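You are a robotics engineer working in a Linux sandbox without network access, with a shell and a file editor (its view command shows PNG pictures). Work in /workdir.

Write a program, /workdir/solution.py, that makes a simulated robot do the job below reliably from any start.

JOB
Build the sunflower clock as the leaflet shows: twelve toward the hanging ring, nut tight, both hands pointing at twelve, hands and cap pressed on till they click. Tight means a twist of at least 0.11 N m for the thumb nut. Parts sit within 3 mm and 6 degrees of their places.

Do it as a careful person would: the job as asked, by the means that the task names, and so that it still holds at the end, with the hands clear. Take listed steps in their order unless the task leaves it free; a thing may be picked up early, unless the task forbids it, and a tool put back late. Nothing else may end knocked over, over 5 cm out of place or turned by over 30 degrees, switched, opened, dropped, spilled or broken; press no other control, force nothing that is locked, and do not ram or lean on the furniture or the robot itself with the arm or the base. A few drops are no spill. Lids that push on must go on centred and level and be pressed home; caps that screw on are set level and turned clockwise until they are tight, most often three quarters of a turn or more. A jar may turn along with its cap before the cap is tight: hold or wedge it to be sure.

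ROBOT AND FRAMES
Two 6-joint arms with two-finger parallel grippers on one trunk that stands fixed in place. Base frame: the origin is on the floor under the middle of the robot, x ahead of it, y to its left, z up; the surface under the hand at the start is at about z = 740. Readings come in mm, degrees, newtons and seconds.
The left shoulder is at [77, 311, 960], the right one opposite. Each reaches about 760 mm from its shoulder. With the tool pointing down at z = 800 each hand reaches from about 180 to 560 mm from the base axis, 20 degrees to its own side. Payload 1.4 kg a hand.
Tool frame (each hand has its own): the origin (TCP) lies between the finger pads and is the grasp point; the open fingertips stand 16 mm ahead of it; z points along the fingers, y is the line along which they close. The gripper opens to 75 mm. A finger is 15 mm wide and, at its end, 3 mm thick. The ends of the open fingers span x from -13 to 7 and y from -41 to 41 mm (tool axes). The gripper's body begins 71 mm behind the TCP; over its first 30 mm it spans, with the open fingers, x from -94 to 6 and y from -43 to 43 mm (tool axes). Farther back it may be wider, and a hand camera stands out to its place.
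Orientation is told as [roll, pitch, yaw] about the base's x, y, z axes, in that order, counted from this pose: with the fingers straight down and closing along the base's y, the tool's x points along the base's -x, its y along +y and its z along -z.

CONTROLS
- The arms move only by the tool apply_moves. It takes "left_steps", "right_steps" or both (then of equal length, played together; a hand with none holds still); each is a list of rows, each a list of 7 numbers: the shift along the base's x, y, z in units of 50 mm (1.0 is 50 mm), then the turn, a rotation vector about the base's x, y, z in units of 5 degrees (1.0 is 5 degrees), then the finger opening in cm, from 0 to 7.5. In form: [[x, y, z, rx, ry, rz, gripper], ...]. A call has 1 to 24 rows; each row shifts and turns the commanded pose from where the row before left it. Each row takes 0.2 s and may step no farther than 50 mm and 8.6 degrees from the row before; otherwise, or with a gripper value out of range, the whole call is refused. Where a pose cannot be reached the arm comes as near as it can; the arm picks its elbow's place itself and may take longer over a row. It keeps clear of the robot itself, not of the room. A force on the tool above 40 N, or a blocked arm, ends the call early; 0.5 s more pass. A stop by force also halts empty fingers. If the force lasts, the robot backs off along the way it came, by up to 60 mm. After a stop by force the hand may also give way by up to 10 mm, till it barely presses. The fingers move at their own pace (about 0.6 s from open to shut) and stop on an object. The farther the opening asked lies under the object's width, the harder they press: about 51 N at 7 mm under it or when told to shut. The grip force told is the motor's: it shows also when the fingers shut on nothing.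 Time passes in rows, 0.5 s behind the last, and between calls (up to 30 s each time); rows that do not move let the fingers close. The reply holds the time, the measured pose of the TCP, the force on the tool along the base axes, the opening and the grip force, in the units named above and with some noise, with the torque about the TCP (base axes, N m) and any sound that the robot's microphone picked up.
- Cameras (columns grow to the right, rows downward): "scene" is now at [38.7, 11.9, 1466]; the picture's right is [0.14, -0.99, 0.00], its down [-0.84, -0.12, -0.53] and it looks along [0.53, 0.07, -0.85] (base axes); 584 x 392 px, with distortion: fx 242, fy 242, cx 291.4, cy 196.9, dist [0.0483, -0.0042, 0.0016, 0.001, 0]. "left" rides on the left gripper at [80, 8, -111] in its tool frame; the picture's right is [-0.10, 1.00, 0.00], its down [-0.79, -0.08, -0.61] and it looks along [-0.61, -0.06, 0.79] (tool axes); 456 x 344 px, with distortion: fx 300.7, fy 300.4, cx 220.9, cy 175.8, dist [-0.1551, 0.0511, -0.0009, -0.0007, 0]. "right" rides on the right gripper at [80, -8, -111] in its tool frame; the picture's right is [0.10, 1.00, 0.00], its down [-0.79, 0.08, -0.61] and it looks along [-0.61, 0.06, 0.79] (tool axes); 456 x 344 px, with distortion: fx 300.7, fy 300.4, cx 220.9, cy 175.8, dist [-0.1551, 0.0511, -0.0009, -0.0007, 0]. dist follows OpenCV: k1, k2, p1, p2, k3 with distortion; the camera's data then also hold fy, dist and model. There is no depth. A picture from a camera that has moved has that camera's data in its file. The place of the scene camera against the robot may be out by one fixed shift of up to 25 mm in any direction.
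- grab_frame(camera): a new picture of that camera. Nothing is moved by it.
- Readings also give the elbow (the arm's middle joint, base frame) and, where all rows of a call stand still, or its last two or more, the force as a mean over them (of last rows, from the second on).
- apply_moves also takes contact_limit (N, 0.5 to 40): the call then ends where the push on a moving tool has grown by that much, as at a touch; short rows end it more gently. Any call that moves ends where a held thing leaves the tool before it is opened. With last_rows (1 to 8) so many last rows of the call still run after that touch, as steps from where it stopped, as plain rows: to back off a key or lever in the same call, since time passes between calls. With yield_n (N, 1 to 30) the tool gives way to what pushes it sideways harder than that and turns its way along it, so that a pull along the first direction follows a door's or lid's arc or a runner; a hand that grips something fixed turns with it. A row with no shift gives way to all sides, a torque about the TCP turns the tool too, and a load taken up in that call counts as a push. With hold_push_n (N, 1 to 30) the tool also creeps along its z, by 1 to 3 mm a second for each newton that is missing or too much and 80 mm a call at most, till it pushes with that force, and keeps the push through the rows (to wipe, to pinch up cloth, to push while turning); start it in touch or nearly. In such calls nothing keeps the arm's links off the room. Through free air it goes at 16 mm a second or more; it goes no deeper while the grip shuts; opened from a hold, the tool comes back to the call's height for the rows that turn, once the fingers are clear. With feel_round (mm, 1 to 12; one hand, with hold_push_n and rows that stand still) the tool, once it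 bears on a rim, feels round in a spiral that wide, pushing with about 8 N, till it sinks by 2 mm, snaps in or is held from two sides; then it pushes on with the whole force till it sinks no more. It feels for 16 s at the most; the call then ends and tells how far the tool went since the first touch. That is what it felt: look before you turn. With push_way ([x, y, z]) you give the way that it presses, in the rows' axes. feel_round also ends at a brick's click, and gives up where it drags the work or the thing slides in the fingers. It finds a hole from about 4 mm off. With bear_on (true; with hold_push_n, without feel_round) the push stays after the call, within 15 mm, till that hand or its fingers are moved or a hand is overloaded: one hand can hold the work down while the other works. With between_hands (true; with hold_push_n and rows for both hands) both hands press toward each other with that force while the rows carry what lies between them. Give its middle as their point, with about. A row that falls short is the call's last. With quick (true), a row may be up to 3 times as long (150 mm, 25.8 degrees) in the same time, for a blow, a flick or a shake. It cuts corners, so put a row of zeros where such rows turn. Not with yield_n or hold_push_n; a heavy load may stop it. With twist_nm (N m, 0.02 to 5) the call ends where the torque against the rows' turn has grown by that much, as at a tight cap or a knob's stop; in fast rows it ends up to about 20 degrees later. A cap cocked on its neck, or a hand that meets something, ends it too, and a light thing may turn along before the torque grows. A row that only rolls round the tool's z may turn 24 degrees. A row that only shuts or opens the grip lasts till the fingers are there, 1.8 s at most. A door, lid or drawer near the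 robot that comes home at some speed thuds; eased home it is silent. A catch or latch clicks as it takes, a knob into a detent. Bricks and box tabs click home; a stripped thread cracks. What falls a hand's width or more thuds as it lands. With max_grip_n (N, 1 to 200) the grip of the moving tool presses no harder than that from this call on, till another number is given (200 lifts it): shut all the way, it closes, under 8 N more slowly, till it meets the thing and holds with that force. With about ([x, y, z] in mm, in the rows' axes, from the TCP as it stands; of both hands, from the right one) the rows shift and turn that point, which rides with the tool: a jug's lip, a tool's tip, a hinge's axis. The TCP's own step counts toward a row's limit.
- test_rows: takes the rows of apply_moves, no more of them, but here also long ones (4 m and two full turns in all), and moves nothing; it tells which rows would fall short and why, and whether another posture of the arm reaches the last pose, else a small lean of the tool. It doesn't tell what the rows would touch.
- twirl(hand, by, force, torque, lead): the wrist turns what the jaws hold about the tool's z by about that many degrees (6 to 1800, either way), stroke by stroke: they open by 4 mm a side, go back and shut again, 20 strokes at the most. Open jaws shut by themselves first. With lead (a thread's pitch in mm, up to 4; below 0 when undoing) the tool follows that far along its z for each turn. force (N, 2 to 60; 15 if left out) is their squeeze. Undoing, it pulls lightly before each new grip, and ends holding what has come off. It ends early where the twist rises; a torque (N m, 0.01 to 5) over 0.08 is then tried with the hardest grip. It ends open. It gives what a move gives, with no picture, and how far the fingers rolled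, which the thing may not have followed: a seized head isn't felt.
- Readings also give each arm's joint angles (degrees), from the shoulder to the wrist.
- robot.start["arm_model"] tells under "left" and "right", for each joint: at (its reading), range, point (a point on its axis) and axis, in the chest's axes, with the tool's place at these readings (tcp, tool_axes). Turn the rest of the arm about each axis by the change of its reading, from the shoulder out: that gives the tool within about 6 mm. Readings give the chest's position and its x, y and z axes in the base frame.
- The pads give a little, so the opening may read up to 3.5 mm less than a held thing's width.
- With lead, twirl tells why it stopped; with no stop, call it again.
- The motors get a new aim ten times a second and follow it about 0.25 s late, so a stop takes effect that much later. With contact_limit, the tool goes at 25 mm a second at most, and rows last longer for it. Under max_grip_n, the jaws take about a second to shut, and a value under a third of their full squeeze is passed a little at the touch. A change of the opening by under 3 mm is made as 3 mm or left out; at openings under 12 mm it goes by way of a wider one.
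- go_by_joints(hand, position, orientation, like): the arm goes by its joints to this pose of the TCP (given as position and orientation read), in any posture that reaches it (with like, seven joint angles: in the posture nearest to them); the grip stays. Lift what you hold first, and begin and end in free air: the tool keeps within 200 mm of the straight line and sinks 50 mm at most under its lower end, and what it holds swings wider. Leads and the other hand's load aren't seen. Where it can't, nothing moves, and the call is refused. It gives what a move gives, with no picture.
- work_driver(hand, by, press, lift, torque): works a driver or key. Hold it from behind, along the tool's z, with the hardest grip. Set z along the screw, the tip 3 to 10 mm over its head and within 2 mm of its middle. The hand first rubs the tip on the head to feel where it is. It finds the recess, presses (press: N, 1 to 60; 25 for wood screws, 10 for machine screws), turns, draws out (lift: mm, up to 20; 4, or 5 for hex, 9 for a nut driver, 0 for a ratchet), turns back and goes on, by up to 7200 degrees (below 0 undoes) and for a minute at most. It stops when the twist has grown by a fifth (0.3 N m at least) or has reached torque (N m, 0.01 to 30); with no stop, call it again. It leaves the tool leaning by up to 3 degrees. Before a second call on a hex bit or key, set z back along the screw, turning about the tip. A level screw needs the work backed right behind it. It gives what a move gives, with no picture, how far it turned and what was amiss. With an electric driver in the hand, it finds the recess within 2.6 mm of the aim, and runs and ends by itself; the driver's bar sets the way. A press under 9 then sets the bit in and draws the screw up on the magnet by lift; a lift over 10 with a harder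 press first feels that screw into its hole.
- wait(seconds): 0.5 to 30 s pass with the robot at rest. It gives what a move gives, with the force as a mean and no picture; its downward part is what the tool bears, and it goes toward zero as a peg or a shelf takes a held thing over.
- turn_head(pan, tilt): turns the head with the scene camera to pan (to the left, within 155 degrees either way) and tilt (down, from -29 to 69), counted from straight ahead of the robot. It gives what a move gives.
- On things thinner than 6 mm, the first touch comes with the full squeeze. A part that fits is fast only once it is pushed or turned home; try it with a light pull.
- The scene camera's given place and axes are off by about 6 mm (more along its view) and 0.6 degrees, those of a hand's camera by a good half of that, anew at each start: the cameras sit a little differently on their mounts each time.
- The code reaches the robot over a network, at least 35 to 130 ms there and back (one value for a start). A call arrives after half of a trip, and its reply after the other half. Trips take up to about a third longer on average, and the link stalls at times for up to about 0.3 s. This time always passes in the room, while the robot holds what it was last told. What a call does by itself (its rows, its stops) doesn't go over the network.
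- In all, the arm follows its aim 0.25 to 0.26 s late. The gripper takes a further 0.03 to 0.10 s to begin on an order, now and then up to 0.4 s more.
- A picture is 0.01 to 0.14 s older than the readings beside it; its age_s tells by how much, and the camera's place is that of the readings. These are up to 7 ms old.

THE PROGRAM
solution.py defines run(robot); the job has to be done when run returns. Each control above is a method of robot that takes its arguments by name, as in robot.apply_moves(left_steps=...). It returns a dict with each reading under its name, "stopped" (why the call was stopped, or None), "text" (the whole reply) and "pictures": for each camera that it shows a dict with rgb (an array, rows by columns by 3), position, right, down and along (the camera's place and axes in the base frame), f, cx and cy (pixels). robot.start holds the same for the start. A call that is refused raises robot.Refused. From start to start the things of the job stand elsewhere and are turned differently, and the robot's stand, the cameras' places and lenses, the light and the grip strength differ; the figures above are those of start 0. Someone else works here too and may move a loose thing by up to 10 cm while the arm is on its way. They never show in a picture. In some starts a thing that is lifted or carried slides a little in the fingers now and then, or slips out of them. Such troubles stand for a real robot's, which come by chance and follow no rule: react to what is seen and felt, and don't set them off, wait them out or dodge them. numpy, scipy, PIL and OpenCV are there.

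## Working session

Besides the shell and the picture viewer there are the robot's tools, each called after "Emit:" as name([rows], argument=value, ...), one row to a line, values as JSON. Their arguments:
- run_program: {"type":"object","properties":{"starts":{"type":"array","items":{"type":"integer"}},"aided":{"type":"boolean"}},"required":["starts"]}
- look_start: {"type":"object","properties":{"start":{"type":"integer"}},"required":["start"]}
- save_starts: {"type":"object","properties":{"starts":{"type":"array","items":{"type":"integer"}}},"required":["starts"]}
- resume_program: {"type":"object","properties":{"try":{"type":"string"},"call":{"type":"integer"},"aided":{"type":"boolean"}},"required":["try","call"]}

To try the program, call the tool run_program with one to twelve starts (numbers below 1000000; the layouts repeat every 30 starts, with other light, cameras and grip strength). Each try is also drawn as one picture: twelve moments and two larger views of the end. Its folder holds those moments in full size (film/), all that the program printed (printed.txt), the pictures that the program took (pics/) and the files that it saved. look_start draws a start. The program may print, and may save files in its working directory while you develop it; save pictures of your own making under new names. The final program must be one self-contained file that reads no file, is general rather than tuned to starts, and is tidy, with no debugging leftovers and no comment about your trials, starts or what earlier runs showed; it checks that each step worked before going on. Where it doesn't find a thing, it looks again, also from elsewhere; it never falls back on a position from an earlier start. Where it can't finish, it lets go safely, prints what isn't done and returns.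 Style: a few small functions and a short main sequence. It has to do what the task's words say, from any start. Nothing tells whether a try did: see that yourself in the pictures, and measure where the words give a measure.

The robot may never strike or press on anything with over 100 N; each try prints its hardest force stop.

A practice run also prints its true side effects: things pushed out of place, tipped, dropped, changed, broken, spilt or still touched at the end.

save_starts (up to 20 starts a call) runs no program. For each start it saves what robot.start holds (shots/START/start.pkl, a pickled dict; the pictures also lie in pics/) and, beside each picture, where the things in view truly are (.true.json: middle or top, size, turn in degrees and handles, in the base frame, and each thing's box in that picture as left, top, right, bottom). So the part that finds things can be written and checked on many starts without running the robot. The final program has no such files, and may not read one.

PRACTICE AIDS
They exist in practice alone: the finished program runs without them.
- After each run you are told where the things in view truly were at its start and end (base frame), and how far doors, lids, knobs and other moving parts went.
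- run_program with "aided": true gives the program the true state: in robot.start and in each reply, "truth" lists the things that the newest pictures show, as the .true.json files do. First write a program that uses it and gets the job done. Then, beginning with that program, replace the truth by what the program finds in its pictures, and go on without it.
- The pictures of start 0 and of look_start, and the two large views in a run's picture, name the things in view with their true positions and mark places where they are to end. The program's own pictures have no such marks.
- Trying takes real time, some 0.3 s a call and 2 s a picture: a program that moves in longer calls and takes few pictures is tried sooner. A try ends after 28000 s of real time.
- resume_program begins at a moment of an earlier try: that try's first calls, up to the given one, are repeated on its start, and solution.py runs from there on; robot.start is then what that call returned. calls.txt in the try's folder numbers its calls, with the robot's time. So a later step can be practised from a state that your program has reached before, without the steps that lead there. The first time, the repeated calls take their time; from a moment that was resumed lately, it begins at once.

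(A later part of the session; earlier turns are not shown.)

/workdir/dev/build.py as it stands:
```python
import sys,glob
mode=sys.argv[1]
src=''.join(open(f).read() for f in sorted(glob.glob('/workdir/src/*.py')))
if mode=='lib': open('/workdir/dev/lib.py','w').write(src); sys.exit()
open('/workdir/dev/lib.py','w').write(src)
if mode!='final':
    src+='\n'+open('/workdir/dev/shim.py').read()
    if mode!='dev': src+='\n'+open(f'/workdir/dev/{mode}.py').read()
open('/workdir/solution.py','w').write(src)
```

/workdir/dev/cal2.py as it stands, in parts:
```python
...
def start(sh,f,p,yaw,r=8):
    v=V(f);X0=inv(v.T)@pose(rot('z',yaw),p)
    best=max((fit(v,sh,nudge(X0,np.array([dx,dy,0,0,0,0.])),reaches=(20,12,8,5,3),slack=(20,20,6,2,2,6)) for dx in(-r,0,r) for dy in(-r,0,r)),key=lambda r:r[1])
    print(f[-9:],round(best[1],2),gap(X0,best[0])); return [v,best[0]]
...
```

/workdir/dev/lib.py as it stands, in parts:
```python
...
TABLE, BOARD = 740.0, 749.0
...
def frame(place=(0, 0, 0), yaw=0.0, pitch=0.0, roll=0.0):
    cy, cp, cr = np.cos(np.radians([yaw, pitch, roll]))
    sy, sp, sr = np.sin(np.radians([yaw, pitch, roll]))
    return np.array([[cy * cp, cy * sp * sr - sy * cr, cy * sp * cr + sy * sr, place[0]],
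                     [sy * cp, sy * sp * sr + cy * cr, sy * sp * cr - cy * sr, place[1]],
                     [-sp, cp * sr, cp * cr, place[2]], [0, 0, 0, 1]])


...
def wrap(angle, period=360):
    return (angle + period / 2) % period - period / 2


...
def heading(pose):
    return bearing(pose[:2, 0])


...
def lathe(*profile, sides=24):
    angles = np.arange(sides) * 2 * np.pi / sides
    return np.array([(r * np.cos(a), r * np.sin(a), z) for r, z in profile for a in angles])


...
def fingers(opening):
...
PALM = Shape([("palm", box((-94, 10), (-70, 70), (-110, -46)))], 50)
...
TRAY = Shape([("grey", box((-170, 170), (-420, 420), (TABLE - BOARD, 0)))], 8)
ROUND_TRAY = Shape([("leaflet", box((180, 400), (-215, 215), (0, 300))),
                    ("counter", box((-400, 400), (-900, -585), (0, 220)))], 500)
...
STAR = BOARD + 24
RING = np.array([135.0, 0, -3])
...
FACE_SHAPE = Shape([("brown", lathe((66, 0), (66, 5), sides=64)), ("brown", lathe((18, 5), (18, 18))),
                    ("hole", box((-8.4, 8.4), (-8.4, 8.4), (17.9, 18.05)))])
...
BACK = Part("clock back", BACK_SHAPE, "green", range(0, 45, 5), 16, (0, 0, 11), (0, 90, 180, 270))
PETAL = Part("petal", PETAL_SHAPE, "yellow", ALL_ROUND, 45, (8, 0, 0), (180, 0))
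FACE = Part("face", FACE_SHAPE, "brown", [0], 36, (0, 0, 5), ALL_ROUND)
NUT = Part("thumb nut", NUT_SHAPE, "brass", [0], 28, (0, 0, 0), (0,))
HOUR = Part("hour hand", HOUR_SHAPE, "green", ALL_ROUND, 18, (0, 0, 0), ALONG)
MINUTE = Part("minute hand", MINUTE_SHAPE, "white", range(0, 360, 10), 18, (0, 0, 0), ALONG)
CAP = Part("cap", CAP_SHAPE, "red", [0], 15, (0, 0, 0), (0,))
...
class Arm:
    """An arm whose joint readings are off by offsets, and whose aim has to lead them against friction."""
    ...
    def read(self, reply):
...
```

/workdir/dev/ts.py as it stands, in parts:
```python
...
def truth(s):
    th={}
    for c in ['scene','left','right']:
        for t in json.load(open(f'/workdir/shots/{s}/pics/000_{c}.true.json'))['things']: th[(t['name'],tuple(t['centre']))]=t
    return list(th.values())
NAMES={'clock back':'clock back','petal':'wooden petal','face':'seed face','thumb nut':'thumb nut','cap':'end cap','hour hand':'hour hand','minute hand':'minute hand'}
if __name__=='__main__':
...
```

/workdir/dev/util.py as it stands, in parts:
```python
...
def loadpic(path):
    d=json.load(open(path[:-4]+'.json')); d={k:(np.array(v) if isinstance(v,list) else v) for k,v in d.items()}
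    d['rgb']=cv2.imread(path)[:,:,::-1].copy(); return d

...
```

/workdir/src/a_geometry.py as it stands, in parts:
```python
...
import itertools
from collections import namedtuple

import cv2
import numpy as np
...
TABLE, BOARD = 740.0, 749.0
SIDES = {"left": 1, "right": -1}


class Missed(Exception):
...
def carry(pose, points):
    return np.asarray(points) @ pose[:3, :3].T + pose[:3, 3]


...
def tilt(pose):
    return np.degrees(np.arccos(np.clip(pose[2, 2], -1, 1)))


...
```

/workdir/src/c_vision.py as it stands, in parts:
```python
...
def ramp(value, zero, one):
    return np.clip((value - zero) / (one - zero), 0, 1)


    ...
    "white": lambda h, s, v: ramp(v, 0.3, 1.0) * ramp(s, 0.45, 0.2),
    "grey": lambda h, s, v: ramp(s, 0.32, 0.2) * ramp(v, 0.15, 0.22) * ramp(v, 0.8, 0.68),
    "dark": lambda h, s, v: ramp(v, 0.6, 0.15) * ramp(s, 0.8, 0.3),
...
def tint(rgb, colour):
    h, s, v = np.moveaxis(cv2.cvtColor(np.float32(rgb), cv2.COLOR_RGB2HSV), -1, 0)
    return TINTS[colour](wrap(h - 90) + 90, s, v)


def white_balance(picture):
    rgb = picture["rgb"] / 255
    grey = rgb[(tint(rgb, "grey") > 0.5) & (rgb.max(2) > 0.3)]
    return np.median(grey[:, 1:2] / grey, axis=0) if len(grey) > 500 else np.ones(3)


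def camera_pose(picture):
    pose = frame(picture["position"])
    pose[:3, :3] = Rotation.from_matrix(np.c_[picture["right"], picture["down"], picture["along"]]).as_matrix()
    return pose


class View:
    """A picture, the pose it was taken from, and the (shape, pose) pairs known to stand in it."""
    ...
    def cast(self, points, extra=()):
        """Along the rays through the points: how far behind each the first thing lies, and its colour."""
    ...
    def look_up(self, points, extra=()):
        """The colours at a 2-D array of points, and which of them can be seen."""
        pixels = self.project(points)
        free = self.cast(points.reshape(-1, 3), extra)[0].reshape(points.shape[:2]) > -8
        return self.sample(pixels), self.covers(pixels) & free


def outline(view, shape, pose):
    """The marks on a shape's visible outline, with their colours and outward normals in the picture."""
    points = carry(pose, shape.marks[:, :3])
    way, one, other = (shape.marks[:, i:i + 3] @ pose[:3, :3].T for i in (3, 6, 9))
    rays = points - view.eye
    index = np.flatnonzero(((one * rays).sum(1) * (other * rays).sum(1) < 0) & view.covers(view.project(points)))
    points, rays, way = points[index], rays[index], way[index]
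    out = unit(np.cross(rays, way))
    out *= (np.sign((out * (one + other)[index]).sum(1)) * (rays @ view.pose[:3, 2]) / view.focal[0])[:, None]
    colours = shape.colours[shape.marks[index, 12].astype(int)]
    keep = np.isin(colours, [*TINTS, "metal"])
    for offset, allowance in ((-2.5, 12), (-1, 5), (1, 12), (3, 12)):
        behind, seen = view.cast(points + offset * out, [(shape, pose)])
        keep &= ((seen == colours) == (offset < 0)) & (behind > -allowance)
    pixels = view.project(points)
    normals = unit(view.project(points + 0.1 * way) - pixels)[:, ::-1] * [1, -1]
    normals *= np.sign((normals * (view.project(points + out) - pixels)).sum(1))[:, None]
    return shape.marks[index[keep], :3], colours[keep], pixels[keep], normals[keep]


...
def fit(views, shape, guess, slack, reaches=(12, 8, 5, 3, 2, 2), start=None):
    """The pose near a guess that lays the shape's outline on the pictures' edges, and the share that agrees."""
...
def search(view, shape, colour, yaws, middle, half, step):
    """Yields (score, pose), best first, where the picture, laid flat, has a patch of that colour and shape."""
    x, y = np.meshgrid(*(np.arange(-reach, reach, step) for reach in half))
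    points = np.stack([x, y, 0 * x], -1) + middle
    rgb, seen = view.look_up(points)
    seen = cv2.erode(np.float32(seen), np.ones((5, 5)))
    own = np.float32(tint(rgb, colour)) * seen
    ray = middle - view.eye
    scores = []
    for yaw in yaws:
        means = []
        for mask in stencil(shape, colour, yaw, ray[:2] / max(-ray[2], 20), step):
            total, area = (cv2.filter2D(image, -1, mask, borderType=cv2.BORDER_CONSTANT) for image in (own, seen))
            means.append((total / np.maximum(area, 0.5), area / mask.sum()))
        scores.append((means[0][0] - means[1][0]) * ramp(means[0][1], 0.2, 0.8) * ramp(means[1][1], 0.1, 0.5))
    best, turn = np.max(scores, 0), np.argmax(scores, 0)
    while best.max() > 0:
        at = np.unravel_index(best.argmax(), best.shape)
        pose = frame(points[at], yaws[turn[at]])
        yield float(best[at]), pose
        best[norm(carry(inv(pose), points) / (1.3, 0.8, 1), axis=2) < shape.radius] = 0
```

View /tmp/a.png

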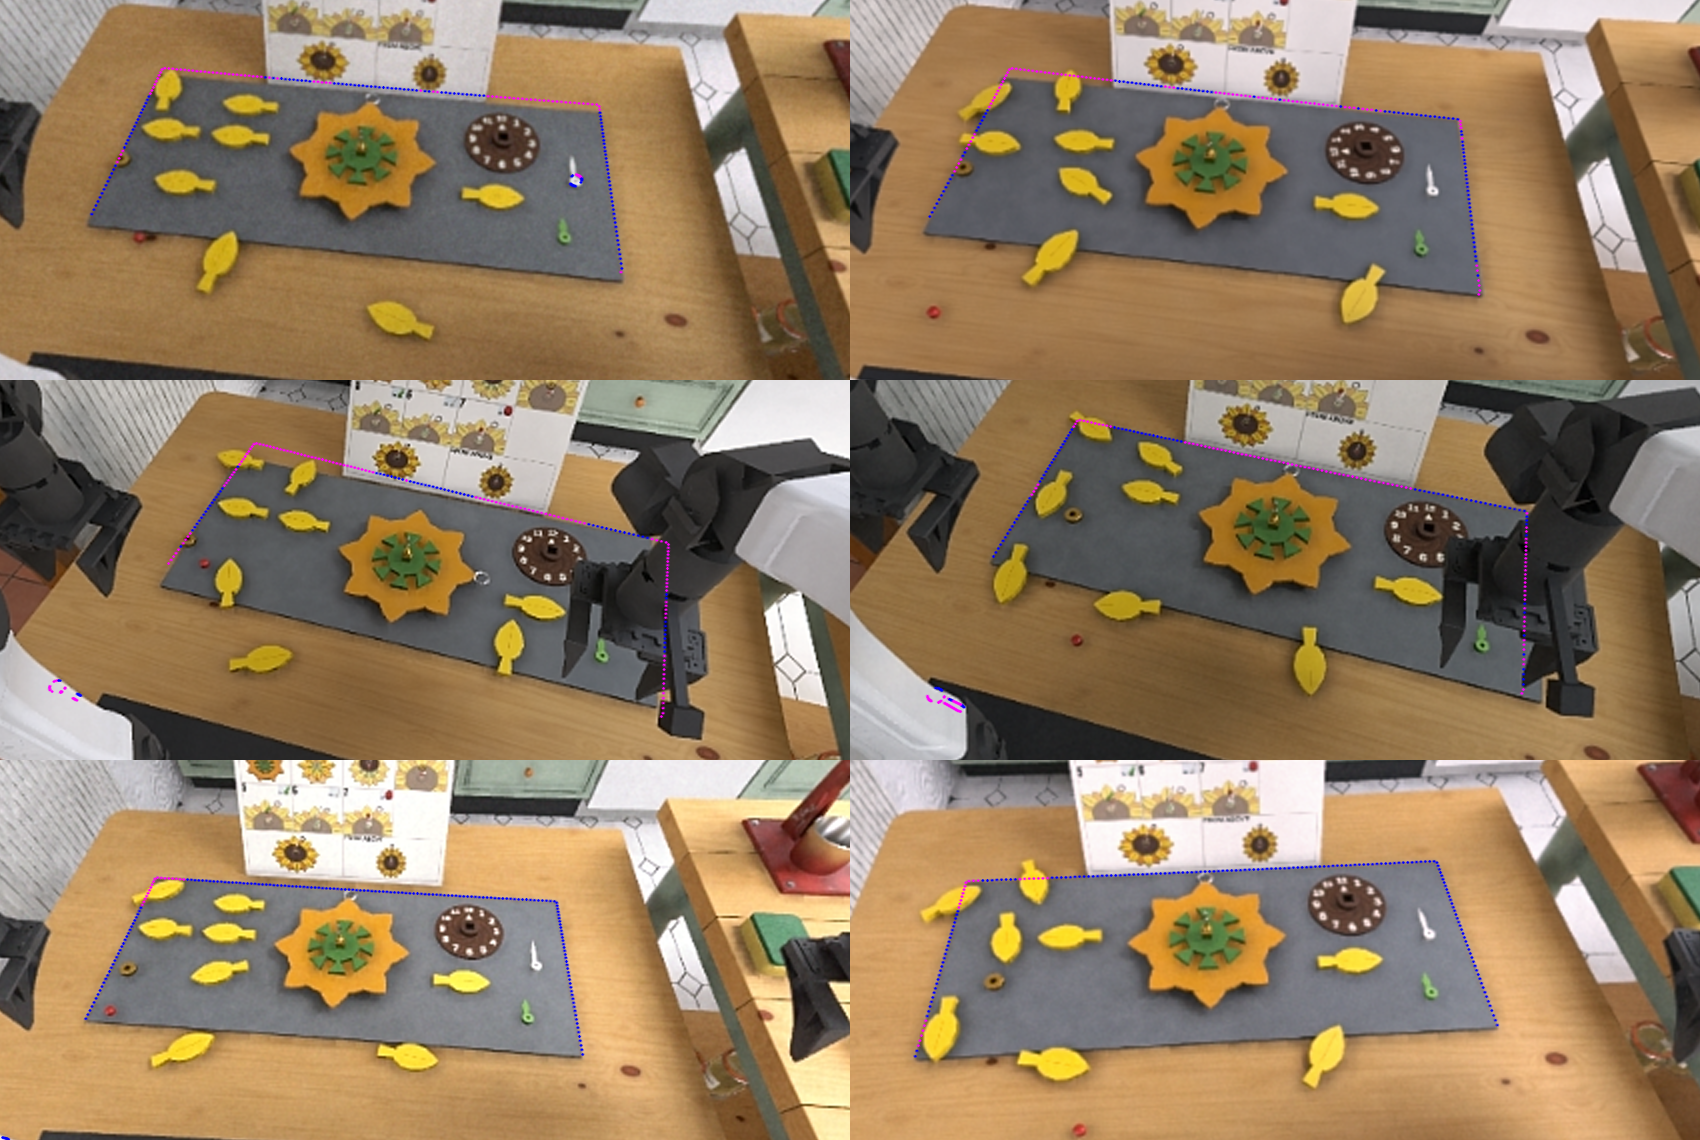

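```bash
cd /workdir && python - <<'E'
p='/workdir/src/c_vision.py';s=open(p).read()
s=s.replace("ramp(v, 0.8, 0.68)","ramp(v, 0.66, 0.56)")
s=s.replace('''    for offset, allowance in ((-2.5, 12), (-1, 5), (1, 12), (3, 12)):
        behind, seen = view.cast(points + offset * out, [(shape, pose)])
        keep &= ((seen == colours) == (offset < 0)) & (behind > -allowance)''','''    for offset, allowance in ((-2.5, 10), (-1, 4), (1, 10), (3, 10)):
        behind, seen = view.cast(points + offset * out, [(shape, pose)])
        keep &= ((seen == colours) == (offset < 0)) & (behind > -allowance - 3 * norm(offset * out, axis=1))''')
s=s.replace('''    own = np.float32(tint(rgb, colour)) * seen
''','''    wide = np.ones((int(1.1 * shape.radius / step) * 2 + 5,) * 2)
    own = cv2.morphologyEx(np.float32(tint(rgb, colour)), cv2.MORPH_TOPHAT, wide) * seen
''')
open(p,'w').write(s)
E
python dev/build.py lib; python dev/ts.py
```

```text
0 0.57 0.79 [545.6 122.4  11.1   0.2   0.5   0.7]|back 62 8!|face 61 17!|peta 55 23R 8! 8R|hour 74 14|minu 47! 28!|cap 57 11 6!|nut 45 25! 22! 2.2
1 0.61 0.92 [550.5 110.4  11.    0.2   1.1   0.5]|back 60 7!|face 75 23!|peta 54 53 7R 6!|hour 74 12|minu 40 39!|cap 57 9! 8!|nut 45 19! 18! 2.2
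2 0.56 0.69 [559.7 126.7  13.3   0.4   0.2  -0.5]|back 59 2!|face 52 21!|peta 64 57 8R 8!|hour 24 7|minu 43! 30!|cap 55 7! 6|nut 43 16! 15! 2.1
3 0.44 0.72 [565.  114.1  17.8   0.2   0.3   0.3]|back 60 8!|face 64 32!|peta 57 44 7! 7!|hour 71 11|minu 47! 29!|cap 41 4! 2|nut 49 23! 18! 2.1
4 0.63 0.88 [571.1 115.7   2.8   0.2   0.5   0.2]|back 58 1!|face 20! 18|peta 53 44 8R 7R|hour 0! 0!|minu 45! 29!|cap 43 9 2!|nut 42 16! 15! 2.1
5 0.45 0.73 [571.7 133.8   3.7  -0.2  -1.2  -0.1]|back 62 8!|face 37 27!|peta 57 52R 10R 9R|hour 73 13|minu 56! 30!|cap 61 14 8|nut 48 17! 15! 2.1
6 0.69 0.82 [567.3   1.9   6.1   0.    0.9  -0.4]|back 63 7!|face 74 15!|peta 70 57 10R 9!|hour 74 13|minu 61! 40|cap 42 8! 7!|nut 40 19! 17! 2.1
7 0.55 0.71 [582.6 120.9 -26.5  -0.1  -0.   -0. ]|back 67 8!|face 67 22!|peta 54 51 7! 7!|hour 73 13!|minu 31! 27!|cap 45 9! 6!|nut 47 16! 16! 2.1
8 0.42 0.76 [572.6 124.5  10.5   0.1  -0.4   0.5]|back 61 8!|face 31 28!|peta 55 15 9R 9R|hour 65 17!|minu 42! 23!|cap 35 5! 5!|nut 53 32! 28! 2.1
9 0.62 0.93 [553.3 112.2  13.1   0.2   0.8  -0. ]|back 64 7!|face 70 15!|peta 69 67 10! 9!|hour 73 12|minu 38 30!|cap 42 6! 3!|nut 41 21! 18! 2.1
10 0.55 0.77 [570.2 109.7  -5.3   0.1   0.   -0.2]|back 64 8!|face 67 17!|peta 58 22 9! 8R|hour 69 16!|minu 44! 27!|cap 62 10! 9!|nut 46 36! 29! 2.1
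11 0.58 0.90 [545.6  41.7  15.2  -0.4   1.    0.8]|back 67 8!|face 76 24!|peta 53 52 7! 7!|hour 76 16|minu 40 19!|cap 66 10 8!|nut 49 13 10! 2.1
12 0.64 0.82 [563.7  98.7  10.9  -0.    1.1  -0.5]|back 60 1!|face 15 11!|peta 61 43 10! 9!|hour 8 6!|minu 49! 33!|cap 34 6! 4!|nut 42 19! 15! 2.1
13 0.61 0.83 [556.4 118.2  14.4   0.3   0.9   0.6]|back 63 7!|face 79 18!|peta 47 46 8! 7!|hour 73 12|minu 50! 41|cap 52 10! 10|nut 47 25! 19! 2.2
14 0.66 0.88 [555.1 160.8  -1.2   0.1   1.2  -0.1]|back 61 8!|face 64 16!|peta 66 61 11! 11!|hour 68 15|minu 54! 49|cap 60 17 6|nut 39 18! 15! 2.1
15 0.45 0.72 [556.3 109.3   6.    0.    0.6   0.6]|back 62 8!|face 70 22!|peta 43 6! 6! 6!|hour 67 11|minu 41! 21!|cap 39 10! 5!|nut 48 30! 17! 2.2
16 0.58 0.76 [555.8  12.    9.2   0.2   0.9   0.7]|back 61 9!|face 63 25!|peta 46 7! 7! 6!|hour 67 16|minu 27! 22!|cap 43 2! 2!|nut 47! 47 14 2.2
17 0.52 0.71 [567.2  66.4  -4.2   0.2   0.2  -0.1]|back 61 8!|face 37 21!|peta 49 47 9! 7R|hour 72 13|minu 49! 26!|cap 40 6! 4!|nut 42 26! 15! 2.1
18 0.51 0.65 [539.4  97.2  24.3   0.2   1.4   0.2]|back 60 8!|face 62 15!|peta 59 59 7! 7!|hour 76 16|minu 50! 35!|cap 58 9 6!|nut 43 20! 16! 2.1
19 0.58 0.70 [550.5  57.6   3.6   0.1   0.7  -0.7]|back 59 7!|face 31 17!|peta 48 35 13! 13!|hour 65 13|minu 28! 26!|cap 55 11 9!|nut 42 23! 18! 2.1
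20 0.50 0.81 [563.2 101.5  24.9   0.2   1.    0.1]|back 63 8!|face 63 23!|peta 50 49 7! 7!|hour 74 13|minu 46! 33!|cap 58 11 8!|nut 43 26! 15! 2.2
21 0.55 0.57 [563.7 108.   16.8  -0.2  -1.1  -0.3]|back 67 7!|face 83 24!|peta 50 43 6! 6!|hour 72 11|minu 50! 30!|cap 52 7 7!|nut 49 22! 16! 2.2
22 0.54 0.72 [557.2 126.4 -14.   -0.1  -0.6  -2.1]|back 65 7!|face 45 28!|peta 55 27 9R 9R|hour 71 12!|minu 34! 23!|cap 63 15 7!|nut 49 22! 20! 2.2
23 0.53 0.67 [555.8  99.3  13.6   0.2   0.7   0.1]|back 61 7!|face 79 27!|peta 53 51 6! 6!|hour 77 13|minu 47! 33!|cap 62 13 10!|nut 40 24! 16! 2.3
24 0.43 0.74 [555.4  99.7  18.4  -0.1   0.3   0.4]|back 67 7!|face 26 20!|peta 52 43 6! 6!|hour 71 13|minu 42! 30!|cap 65 13 11|nut 43 19! 15 2.2
25 0.56 0.75 [575.4 118.6   5.1   0.1   0.3   0.9]|back 61 8!|face 54 16!|peta 61 25 15! 13!|hour 71 13!|minu 60! 37!|cap 61 7 4|nut 45 25! 24! 2.2
26 0.54 0.80 [545.  118.3  19.9   0.1   0.5  -0.2]|back 66 5!|face 27! 18|peta 52 47 12! 11R|hour 51 7|minu 41! 28!|cap 62 12 7!|nut 50 18! 17! 2.2
27 0.53 0.82 [567.5 129.1  -3.5  -0.   -0.6  -0. ]|back 68 7!|face 56 25!|peta 52 17R 11R 10R|hour 76 13|minu 53! 31!|cap 59 12 11|nut 53 22! 14 2.2
28 0.61 0.91 [536.2 118.4  13.1   0.    0.9  -0.6]|back 62 7!|face 69 16!|peta 75 67 11! 10!|hour 74 13|minu 65! 39|cap 60 14 6|nut 43 21! 15 2.1
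29 0.57 0.79 [550.2 105.4   4.3   0.1   0.3   0.3]|back 67 7!|face 66 11!|peta 58 54 11! 10!|hour 71 15|minu 49! 33!|cap 62 8! 8|nut 48 19! 17! 2.2
```

```bash
cd /workdir && python - <<'E'
p='/workdir/src/c_vision.py';s=open(p).read()
s=s.replace("int(1.1 * shape.radius / step) * 2 + 5,","int(shape.points[:, 1].max() / step) * 2 + 5,")
open(p,'w').write(s)
E
python dev/build.py lib; python dev/ts.py | cut -d'|' -f4-
```

```text
peta 55 23R 8! 8R|hour 74 14|minu 32! 30!|cap 57 11 6!|nut 45 22! 20! 2.2
peta 54 53 7R 6!|hour 74 12|minu 40 26!|cap 57 9! 8!|nut 44 17! 15 2.2
peta 64 37 8R 8!|hour 24 7|minu 41! 26!|cap 55 7! 6|nut 43 14! 11! 2.1
peta 57 44 7! 7!|hour 71 11|minu 44! 20!|cap 41 4! 2|nut 46 18! 17! 2.1
peta 53 29 8R 7R|hour 0! 0!|minu 45! 21!|cap 43 9 2!|nut 42 14! 12 2.1
peta 57 52R 10R 9R|hour 73 13|minu 43! 32!|cap 61 14 8|nut 48 15! 15! 2.2
peta 70 57 10R 9!|hour 74 13|minu 61! 39|cap 42 8! 7!|nut 40 16! 14! 2.3
peta 53 51 7! 7!|hour 73 13!|minu 20! 17!|cap 45 9! 6!|nut 47 17! 16! 2.2
peta 55 15 9R 9R|hour 65 17!|minu 41! 24!|cap 35 5! 5!|nut 53 32! 28! 2.3
peta 69 67 10! 9!|hour 73 12|minu 37 31!|cap 42 6! 3!|nut 41 18! 14! 2.2
peta 58 22 9! 8R|hour 69 16!|minu 43! 26!|cap 62 10! 9!|nut 46 36! 29! 2.3
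peta 53 52 7! 7!|hour 76 16|minu 42 19!|cap 66 10 8!|nut 49 13 12! 2.3
peta 61 36 10! 9!|hour 8 6!|minu 46! 21!|cap 34 6! 4!|nut 42 19! 14! 2.3
peta 47 46 8! 7!|hour 73 12|minu 42 27!|cap 52 10! 10|nut 47 22! 18! 2.3
peta 66 61 11! 11!|hour 68 15|minu 50 39!|cap 60 17 6|nut 39 17! 14 2.2
peta 43 6! 6! 6!|hour 67 11|minu 24! 13!|cap 39 10! 5!|nut 48 30! 12! 2.2
peta 46 7! 7! 6!|hour 67 16|minu 22! 18!|cap 43 2! 2!|nut 47! 43 12 2.2
peta 48 47 9! 7R|hour 72 13|minu 33! 25!|cap 40 6! 4!|nut 42 21! 14! 2.2
peta 59 59 7! 7!|hour 76 16|minu 29! 22!|cap 58 9 6!|nut 43 18! 13! 2.1
peta 42 35 13! 13!|hour 65 13|minu 29! 26!|cap 55 11 9!|nut 42 19! 16! 2.1
peta 50 37 7! 7!|hour 74 13|minu 44! 21!|cap 58 11 8!|nut 43 24! 16! 2.2
peta 50 43 6! 6!|hour 72 11|minu 49! 20!|cap 52 7 7!|nut 49 17! 17! 2.2
peta 55 27 9R 9R|hour 71 12!|minu 23! 17!|cap 63 15 7!|nut 48 21! 21! 2.1
peta 53 51 6! 6!|hour 77 13|minu 32! 26!|cap 62 13 10!|nut 40 26! 15! 2.2
peta 52 43 6! 6!|hour 71 13|minu 42! 21!|cap 65 13 11|nut 42 17! 13 2.3
peta 61 25 15! 13!|hour 71 13!|minu 59! 28!|cap 61 7 4|nut 45 25! 24! 2.4
peta 52 47 12! 11R|hour 51 7|minu 35! 19!|cap 62 12 7!|nut 50 17! 16! 2.4
peta 52 17R 11R 10R|hour 76 13|minu 38! 29!|cap 59 12 11|nut 53 22! 14 2.4
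peta 75 67 11! 10!|hour 74 13|minu 41! 41|cap 60 14 6|nut 43 21! 15 2.4
peta 58 54 11! 10!|hour 71 15|minu 45! 33!|cap 62 8! 8|nut 48 19! 13! 2.4
```

```bash
cd /workdir && cat >> src/c_vision.py <<'E'


def spot(view, part, middle, half, step, count, resting):
    """The likeliest few (score, pose) pairs of a part. resting(pose) gives the pose as it would lie, and its slack."""
    found = []
    for score, pose in itertools.islice(search(view, part.shape, part.colour, part.yaws, middle, half, step), count):
        guesses = [pose, pose @ frame((10, 0, 0), 180)] if part is PETAL else [pose]
        reach = 5 * view.focal[0] / norm(middle - view.eye)
        fits = [fit([view], part.shape, *resting(guess), np.geomspace(2 + reach, 2, 5)) for guess in guesses]
        pose, share = max(fits, key=lambda result: result[1])
        found.append((min(score, 0.5) * 2 * share, pose))
    return sorted(found, key=lambda result: -result[0])
E
cat > dev/ts2.py <<'E'
import sys;sys.path.insert(0,'/workdir/dev')
from ts import *
for s in range(30):
    t0=time.time();d=pickle.load(open(f'shots/{s}/start.pkl','rb'));p=d['pictures']['scene'];v=View(p,white_balance(p),camera_pose(p));T=truth(s);o=[]
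    sc,B=next(search(v,TRAY,'grey',range(-12,13,3),np.array([550,50,BOARD]),(330,700),8))
    B,sh=fit([v],TRAY,B,(40,40,15,.2,.2,1),(20,12,8,5,3,2,2))
    v.pose=frame((*B[:2,3],BOARD),heading(B))@inv(B)@v.pose
    v.things=[(ROUND_TRAY,frame((*B[:2,3],BOARD),heading(B)))];E=[]
    for part,n in((BACK,1),(FACE,2),(PETAL,9),(HOUR,2),(MINUTE,3),(CAP,2),(NUT,2)):
        name=NAMES[part.name]
        f=spot(v,part,np.array([465,B[1,3],STAR if part is BACK else BOARD]),(295,510),2.5,n,lambda p:(p,(5,5,.1,.1,.1,10)))
        tt=[t for t in T if t['name']==name]; txt=''
        for k,(sc,W) in enumerate(f):
            m=[t for t in tt if norm(W[:2,3]-t['centre'][:2])<45]
            if k<(8 if part is PETAL else 1) and sc>.25:
                v.things.append((part.shape,W))
                if part is PETAL and m: E.append([*(W[:2,3]-m[0]['centre'][:2]),wrap(heading(W)-m[0]['yaw'])])
            if part is PETAL and k<6 and m and abs(wrap(heading(W)-m[0]['yaw']))<25: continue
            txt+=f" {sc*100:.0f}"+('' if m else '!')+('R' if m and name=='wooden petal' and abs(wrap(heading(W)-m[0]['yaw']))>25 else '')
        o.append(name.split()[-1 if 'hand' not in name else 0][:4]+txt)
    print(s,'|'.join(o),round(time.time()-t0,1),np.mean(E,0).round(),np.std(E,0).round(1))
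E
python dev/build.py lib; python dev/ts2.py
```

```text
0 back 93|face 85 9!|peta 70 12R 4R|hour 95 8!|minu 31! 26! 18!|cap 100 6!|nut 82 19! 2.8 [10. 19.  2.] [3.6 4.5 1.5]
1 back 88|face 98 8!|peta 75 71 3R|hour 95 6|minu 58 22! 21!|cap 94 13|nut 71 24 2.7 [-9.  7.  1.] [1.8 2.5 1.1]
2 back 92|face 81 9!|peta 63 59 4R|hour 18 3|minu 45! 35! 34!|cap 100 14|nut 60 31! 2.6 [ 7. 19.  1.] [2.  2.9 2.4]
3 back 90|face 76 3!|peta 82 71 4R|hour 95 6|minu 37! 27! 20!|cap 83 1!|nut 78 18! 2.7 [6. 9. 1.] [3.3 3.  1.4]
4 back 92|face 22 5!|peta 95 43 4R|hour 0! 0!|minu 38! 27! 22!|cap 85 16|nut 71 7! 2.6 [13. 12.  0.] [3.  3.3 0.9]
5 back 91|face 39 10!|peta 78 46 5R|hour 95 7|minu 34! 32! 28!|cap 100 20|nut 70 18 2.7 [ 6. 15.  1.] [3.2 3.1 1.9]
6 back 92|face 98 5!|peta 90 72 4R|hour 94 7!|minu 55 40! 31!|cap 85 11!|nut 62 17! 2.7 [10. -2.  1.] [1.8 1.1 2.8]
7 back 90|face 84 5!|peta 78 70 3R|hour 95 8!|minu 26! 17! 14!|cap 86 13!|nut 85 9! 2.7 [24. 10.  1.] [3.9 4.8 1.8]
8 back 89|face 42 4!|peta 72 9 5R|hour 87 12!|minu 33! 30! 23!|cap 62 0!|nut 100 26! 2.7 [ 9. 14.  0.] [3.2 3.9 0.9]
9 back 92|face 99 5!|peta 70 68 5R|hour 98 8|minu 56 37! 24!|cap 82 8!|nut 79 16 2.6 [-5.  9.  1.] [1.2 1.4 3.3]
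10 back 89|face 83 7!|peta 69 18 4R|hour 89 9!|minu 37! 27! 25!|cap 100 17!|nut 84 34! 2.6 [14.  1.  1.] [4.1 4.6 1.3]
11 back 92|face 99 7!|peta 69 66 3R|hour 97 7|minu 76 17! 16!|cap 100 15|nut 81 10! 2.7 [-8. -9. -0.] [3.7 2.1 0.9]
12 back 92|face 14 3!|peta 69 40 6R|hour 5 1!|minu 35! 23! 22!|cap 72 7!|nut 78 5! 2.6 [14.  1. -2.] [5.3 4.4 2.8]
13 back 91|face 99 3!|peta 76 76 3!|hour 95 7|minu 62 32! 21!|cap 100 18!|nut 55 16! 2.6 [-2. 15.  3.] [1.8 3.5 2.8]
14 back 94|face 98 6!|peta 72 65 5!|hour 91 7!|minu 97 39! 29!|cap 100 24|nut 76 23! 2.6 [ 6. -4. -0.] [1.4 2.1 1.6]
15 back 88|face 76 7!|peta 80 3! 2R|hour 89 7|minu 20! 19! 19!|cap 75 5!|nut 75 28! 2.6 [-18.  -3.  -1.] [3.6 3.7 0.8]
16 back 87|face 69 8!|peta 70 4R 3!|hour 92 7|minu 32! 24! 15!|cap 86 0!|nut 66 53! 2.6 [2. 9. 1.] [3.7 5.3 1.6]
17 back 89|face 41 4!|peta 69 68 4!|hour 97 5|minu 23! 19! 16!|cap 78 6!|nut 72 3! 2.6 [12. 13.  0.] [3.8 6.1 1.3]
18 back 93|face 68 1!|peta 72 58 2!|hour 89 9|minu 39! 30! 22!|cap 97 24|nut 82 17 2.6 [-16.  -4.   0.] [2.2 3.3 2.5]
19 back 91|face 41 6!|peta 75 38 7!|hour 95 9|minu 34! 31! 21!|cap 100 27|nut 70 11! 2.6 [5. 2. 0.] [2.1 2.4 1.5]
20 back 94|face 73 3!|peta 78 56 3R|hour 95 7!|minu 38! 21! 14!|cap 100 18|nut 74 11! 2.6 [10.  4.  1.] [3.2 2.8 3.1]
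21 back 91|face 100 2!|peta 83 74 4R|hour 86 6!|minu 24! 20! 19!|cap 94 22|nut 82 16! 2.6 [17.  8. -0.] [4.6 8.  1.8]
22 back 88|face 57 13!|peta 77 14 5R|hour 100 7!|minu 24! 22! 17!|cap 100 26|nut 86 19! 2.6 [17.  9.  0.] [5.3 3.8 1.2]
23 back 91|face 88 6!|peta 69 64 4R|hour 92 7|minu 39! 31! 25!|cap 94 21|nut 71 13! 2.6 [ 3.  3. -0.] [1.4 1.7 2. ]
24 back 94|face 31 10!|peta 72 48 2!|hour 81 7|minu 29! 26! 21!|cap 83 17|nut 75 13 2.7 [-4. -4.  0.] [1.9 1.9 0.4]
25 back 90|face 75 8!|peta 73 19 5!|hour 95 7!|minu 40! 35! 21!|cap 100 19|nut 69 13! 2.7 [16. 12.  1.] [2.7 5.8 1.7]
26 back 94|face 11 7!|peta 76 74 7!|hour 61 3|minu 32! 18! 17!|cap 100 23|nut 89 16 2.6 [ 9. 10.  0.] [3.1 4.2 1.2]
27 back 91|face 82 11!|peta 72 8! 7R|hour 94 7|minu 29! 27! 25!|cap 89 24|nut 84 19! 2.6 [11. 17.  2.] [4.2 5.8 1.7]
28 back 92|face 97 8!|peta 80 70 5R|hour 95 8|minu 78 32! 29!|cap 100 26|nut 67 16! 2.6 [ 5. 12. -1.] [2.2 2.7 2.4]
29 back 91|face 77 5!|peta 74 69 8!|hour 100 11|minu 56! 32! 30!|cap 100 22|nut 87 11! 2.7 [-8.  0. -1.] [3.1 3.6 2.5]
```

```bash
cd /workdir && python - <<'E'
p='/workdir/src/c_vision.py';s=open(p).read()
s=s[:s.index("def spot(")]+'''def spot(view, part, middle, half, step, count, resting):
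    """The likeliest few (score, pose) pairs of a part; resting(pose) tells the height and slack it has there."""
    found = []
    reaches = np.geomspace(2 + 6 * view.focal[0] / norm(middle - view.eye), 2, 5)
    for score, pose in itertools.islice(search(view, part.shape, part.colour, part.yaws, middle, half, step), count):
        height, slack = resting(pose)
        ray = pose[:3, 3] - view.eye
        pose[:3, 3] += ray * (height - pose[2, 3]) / ray[2]
        guesses = [pose, pose @ frame((10, 0, 0), 180)] if part is PETAL else [pose]
        pose, share = max((fit([view], part.shape, guess, slack, reaches) for guess in guesses), key=second)
        found.append((pose, min(2 * score, 1) * share))
    return sorted(found, key=second, reverse=True)


def ring_turn(view, clock):
    """By how many degrees a clock pose has to be turned to point at the hanging ring."""
    circles = np.array([lathe((radius, 0)) + RING for radius in (12, 5, 19)])
    scores = []
    for yaw in range(0, 360, 45):
        shifted = [circles + (x, y, 0) for x in (-2, 0, 2) for y in (-2, 0, 2)]
        rgb, seen = view.look_up(carry(clock @ frame(yaw=yaw), np.vstack(shifted)))
        on, inside, outside = np.moveaxis(rgb[..., 2].reshape(9, 3, -1), 1, 0)
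        scores.append(np.mean(on - np.maximum(inside, outside), axis=1).max() * seen.mean())
    return 45 * np.argmax(scores), scores


def twelve_turn(view, face):
    """By how many degrees a face pose has to be turned to point at the twelve, and how well that matches."""
    dial = np.zeros((700, 700), np.float32)
    for hour in range(1, 13):
        (width, height), _ = cv2.getTextSize(str(hour), cv2.FONT_HERSHEY_SIMPLEX, 2.6, 10)
        x, y = 350 + 258 * np.sin(hour * np.pi / 6), 350 - 258 * np.cos(hour * np.pi / 6)
        cv2.putText(dial, str(hour), (int(x - width / 2) + 3, int(y + height / 2) - 4), cv2.FONT_HERSHEY_SIMPLEX, 2.6, 1, 10)
    cv2.fillConvexPoly(dial, np.array([(350, 145), (325, 190), (375, 190)]), 1)
    points = np.array([lathe((radius, 5.5), sides=720) for radius in range(28, 63)])
    model = cv2.remap(cv2.GaussianBlur(dial, (0, 0), 5), np.float32(350 - 5 * points[..., 1::-1]), None, cv2.INTER_LINEAR)
    rgb, seen = view.look_up(carry(face, points))
    light = (rgb[..., 2] - rgb[..., 2][seen].mean()) * seen
    match = np.fft.irfft(np.fft.rfft(light) * np.fft.rfft(model - model.mean()).conj()).sum(0)
    return match.argmax() / 2, match / (norm(light) * norm(model - model.mean()))
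'''
s=s.replace("The likeliest few (score, pose)","The likeliest few (pose, score)")
open(p,'w').write(s)
p='/workdir/src/a_geometry.py';s=open(p).read()
s=s.replace("from collections import namedtuple\n","from collections import namedtuple\nfrom operator import itemgetter\n").replace('SIDES = {"left": 1, "right": -1}\n','SIDES = {"left": 1, "right": -1}\nsecond = itemgetter(1)\n')
open(p,'w').write(s)
E
cat > /tmp/p.py <<'E'
import sys;sys.path.insert(0,'/workdir/dev')
from ts import *
for s in range(30):
    d=pickle.load(open(f'shots/{s}/start.pkl','rb'));p=d['pictures']['scene'];v=View(p,white_balance(p),camera_pose(p));T=truth(s)
    sc,B=next(search(v,TRAY,'grey',range(-12,13,3),np.array([550,50,BOARD]),(330,700),8))
    B,sh=fit([v],TRAY,B,(40,40,15,.2,.2,1),(20,12,8,5,3,2,2))
    v.pose=frame((*B[:2,3],BOARD),heading(B))@inv(B)@v.pose
    C=spot(v,BACK,np.array([465,B[1,3],STAR]),(295,510),2.5,1,lambda p:(STAR,(5,5,3,.1,.1,10)))[0][0]
    a,sc=ring_turn(v,C)
    F,q=spot(v,FACE,np.array([465,B[1,3],BOARD]),(295,510),2.5,1,lambda p:(BOARD,(5,5,3,.1,.1,10)))[0]
    b,m=twelve_turn(v,F)
    g=lambda n:[t['yaw']+90 for t in T if t['name']==n]
    print(s,round(wrap(a+heading(C))),g('clock back'),np.sort(sc)[::-1][:3],'|',round(q,2),round(wrap(b+heading(F)),1),g('seed face'),m.max().round(2),np.roll(m,-m.argmax())[20:-20].max().round(2))
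for f in('243','246','250','253','256'):
    p=loadpic(f'runs/005_start9/pics/{f}_right.png');v=View(p,np.ones(3),camera_pose(p))
    tool=v.pose@inv(Arm(type('R',(),{'start':pickle.load(open('shots/9/start.pkl','rb'))}),'right').mount);v.things=[(fingers(75),tool),(PALM,tool)]
    F,q=spot(v,FACE,np.array([630,-135,BOARD]),(100,100),2,1,lambda p:(BOARD,(10,10,20,4,4,10)))[0]
    F,q=fit([v],FACE_SHAPE,F,(10,10,20,4,4,10));b,m=twelve_turn(v,F)
    print(f,q,F[:3,3],tilt(F),round(wrap(b+heading(F)),1),heading(F),m.max().round(2),np.roll(m,-m.argmax())[20:-20].max().round(2))
    if f=='246':
        F2=F@frame(yaw=b);x,y=np.meshgrid(np.arange(70,-70,-.2),np.arange(70,-70,-.2),indexing='ij')
        im=(v.look_up(carry(F2,np.stack([x,y,0*x+5.5],-1)))[0][:,:,::-1]*255).astype(np.uint8).copy()
        for hour in range(1, 13):
            (width, height), _ = cv2.getTextSize(str(hour), cv2.FONT_HERSHEY_SIMPLEX, 2.6, 10)
            x, y = 350 + 258 * np.sin(hour * np.pi / 6), 350 - 258 * np.cos(hour * np.pi / 6)
            cv2.putText(im, str(hour), (int(x - width / 2) + 3, int(y + height / 2) - 4), cv2.FONT_HERSHEY_SIMPLEX, 2.6, (255,0,0), 2)
        cv2.polylines(im,[np.array([(350, 145), (325, 190), (375, 190)])],True,(255,0,0));cv2.imwrite('/tmp/a.png',im)
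E
python dev/build.py lib; python /tmp/p.py
```

```text
0 1 [0.0] [ 0.09 -0.01 -0.01] | 0.84 0.7 [0.0] 0.65 0.49
1 0 [0.0] [ 0.11 -0.   -0.  ] | 0.98 0.7 [0.0] 0.77 0.6
2 -1 [-1.0] [ 0.16 -0.01 -0.01] | 0.8 -85.4 [-86.0] 0.67 0.48
3 0 [0.0] [ 0.11 -0.01 -0.01] | 0.76 87.3 [88.0] 0.54 0.45
4 0 [0.0] [ 0.13 -0.01 -0.01] | 0.06 -62.5 [132.0] 0.07 0.07
5 0 [0.0] [ 0.17 -0.01 -0.02] | 0.39 0.0 [0.0] 0.43 0.39
6 0 [0.0] [ 0.11 -0.02 -0.02] | 0.98 -0.4 [0.0] 0.79 0.59
7 0 [0.0] [ 0.16 -0.01 -0.01] | 0.85 -0.1 [0.0] 0.74 0.51
8 0 [0.0] [ 0.22 -0.   -0.01] | 0.42 -0.6 [0.0] 0.54 0.44
9 0 [0.0] [ 0.08 -0.01 -0.02] | 0.99 -0.1 [0.0] 0.79 0.6
10 0 [0.0] [ 0.09 -0.01 -0.01] | 0.83 64.6 [65.0] 0.62 0.49
11 1 [0.0] [ 0.2  -0.01 -0.01] | 0.99 1.0 [0.0] 0.81 0.55
12 -1 [0.0] [ 0.13 -0.01 -0.01] | 0.14 -0.5 [0.0] 0.37 0.34
13 1 [0.0] [ 0.08 -0.01 -0.01] | 1.0 100.3 [100.0] 0.75 0.56
14 0 [0.0] [ 0.22 -0.01 -0.01] | 0.98 -0.2 [0.0] 0.78 0.59
15 1 [0.0] [ 0.12 -0.   -0.  ] | 0.77 129.2 [129.0] 0.69 0.53
16 1 [0.0] [ 0.09 -0.01 -0.01] | 0.68 95.4 [95.0] 0.49 0.42
17 0 [0.0] [ 0.09 -0.01 -0.01] | 0.41 -28.5 [181.0] 0.45 0.43
18 0 [0.0] [ 0.24 -0.01 -0.01] | 0.68 -0.2 [0.0] 0.64 0.45
19 -1 [-1.0] [ 0.15 -0.   -0.01] | 0.41 -1.1 [-1.0] 0.44 0.37
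20 0 [0.0] [ 0.13 -0.01 -0.01] | 0.73 -0.6 [0.0] 0.67 0.47
21 0 [0.0] [ 0.17 -0.   -0.01] | 1.0 89.0 [90.0] 0.72 0.56
22 -2 [-2.0] [ 0.15 -0.01 -0.01] | 0.57 -2.6 [-2.0] 0.52 0.43
23 -89 [-89.0] [ 0.25 -0.   -0.01] | 0.88 0.0 [0.0] 0.74 0.52
24 0 [0.0] [ 0.21 -0.01 -0.01] | 0.32 -0.5 [0.0] 0.54 0.4
25 1 [0.0] [ 0.1  -0.01 -0.02] | 0.75 0.5 [0.0] 0.58 0.47
26 0 [-1.0] [ 0.27 -0.01 -0.01] | 0.06 47.0 [-1.0] 0.01 -0.03
27 0 [0.0] [ 0.11 -0.01 -0.02] | 0.83 -0.2 [0.0] 0.64 0.48
28 -1 [-1.0] [ 0.2  -0.01 -0.02] | 0.98 -0.4 [-1.0] 0.78 0.57
29 91 [91.0] [ 0.22 -0.02 -0.02] | 0.79 179.4 [179.0] 0.57 0.45
243 0.9259259259259259 [ 594.47 -160.33  777.71] 6.636711572330843 80.5 -1.0349713597585135 0.18 0.18
246 0.9865470852017937 [ 632.36 -130.97  740.67] 3.3103277609627866 -0.9 -1.4133907638215526 0.82 0.5
250 0.9825581395348837 [ 633.87 -134.28  741.22] 3.2416480939762398 -1.2 -1.164009476662626 0.74 0.47
253 0.9597701149425287 [ 628.6  -133.47  741.92] 3.7403145932448942 -1.3 2.6739661789449896 0.72 0.45
256 0.9943181818181818 [ 638.67 -135.85  742.56] 3.2701256117035506 -1.8 -1.3420766889970046 0.66 0.47
```

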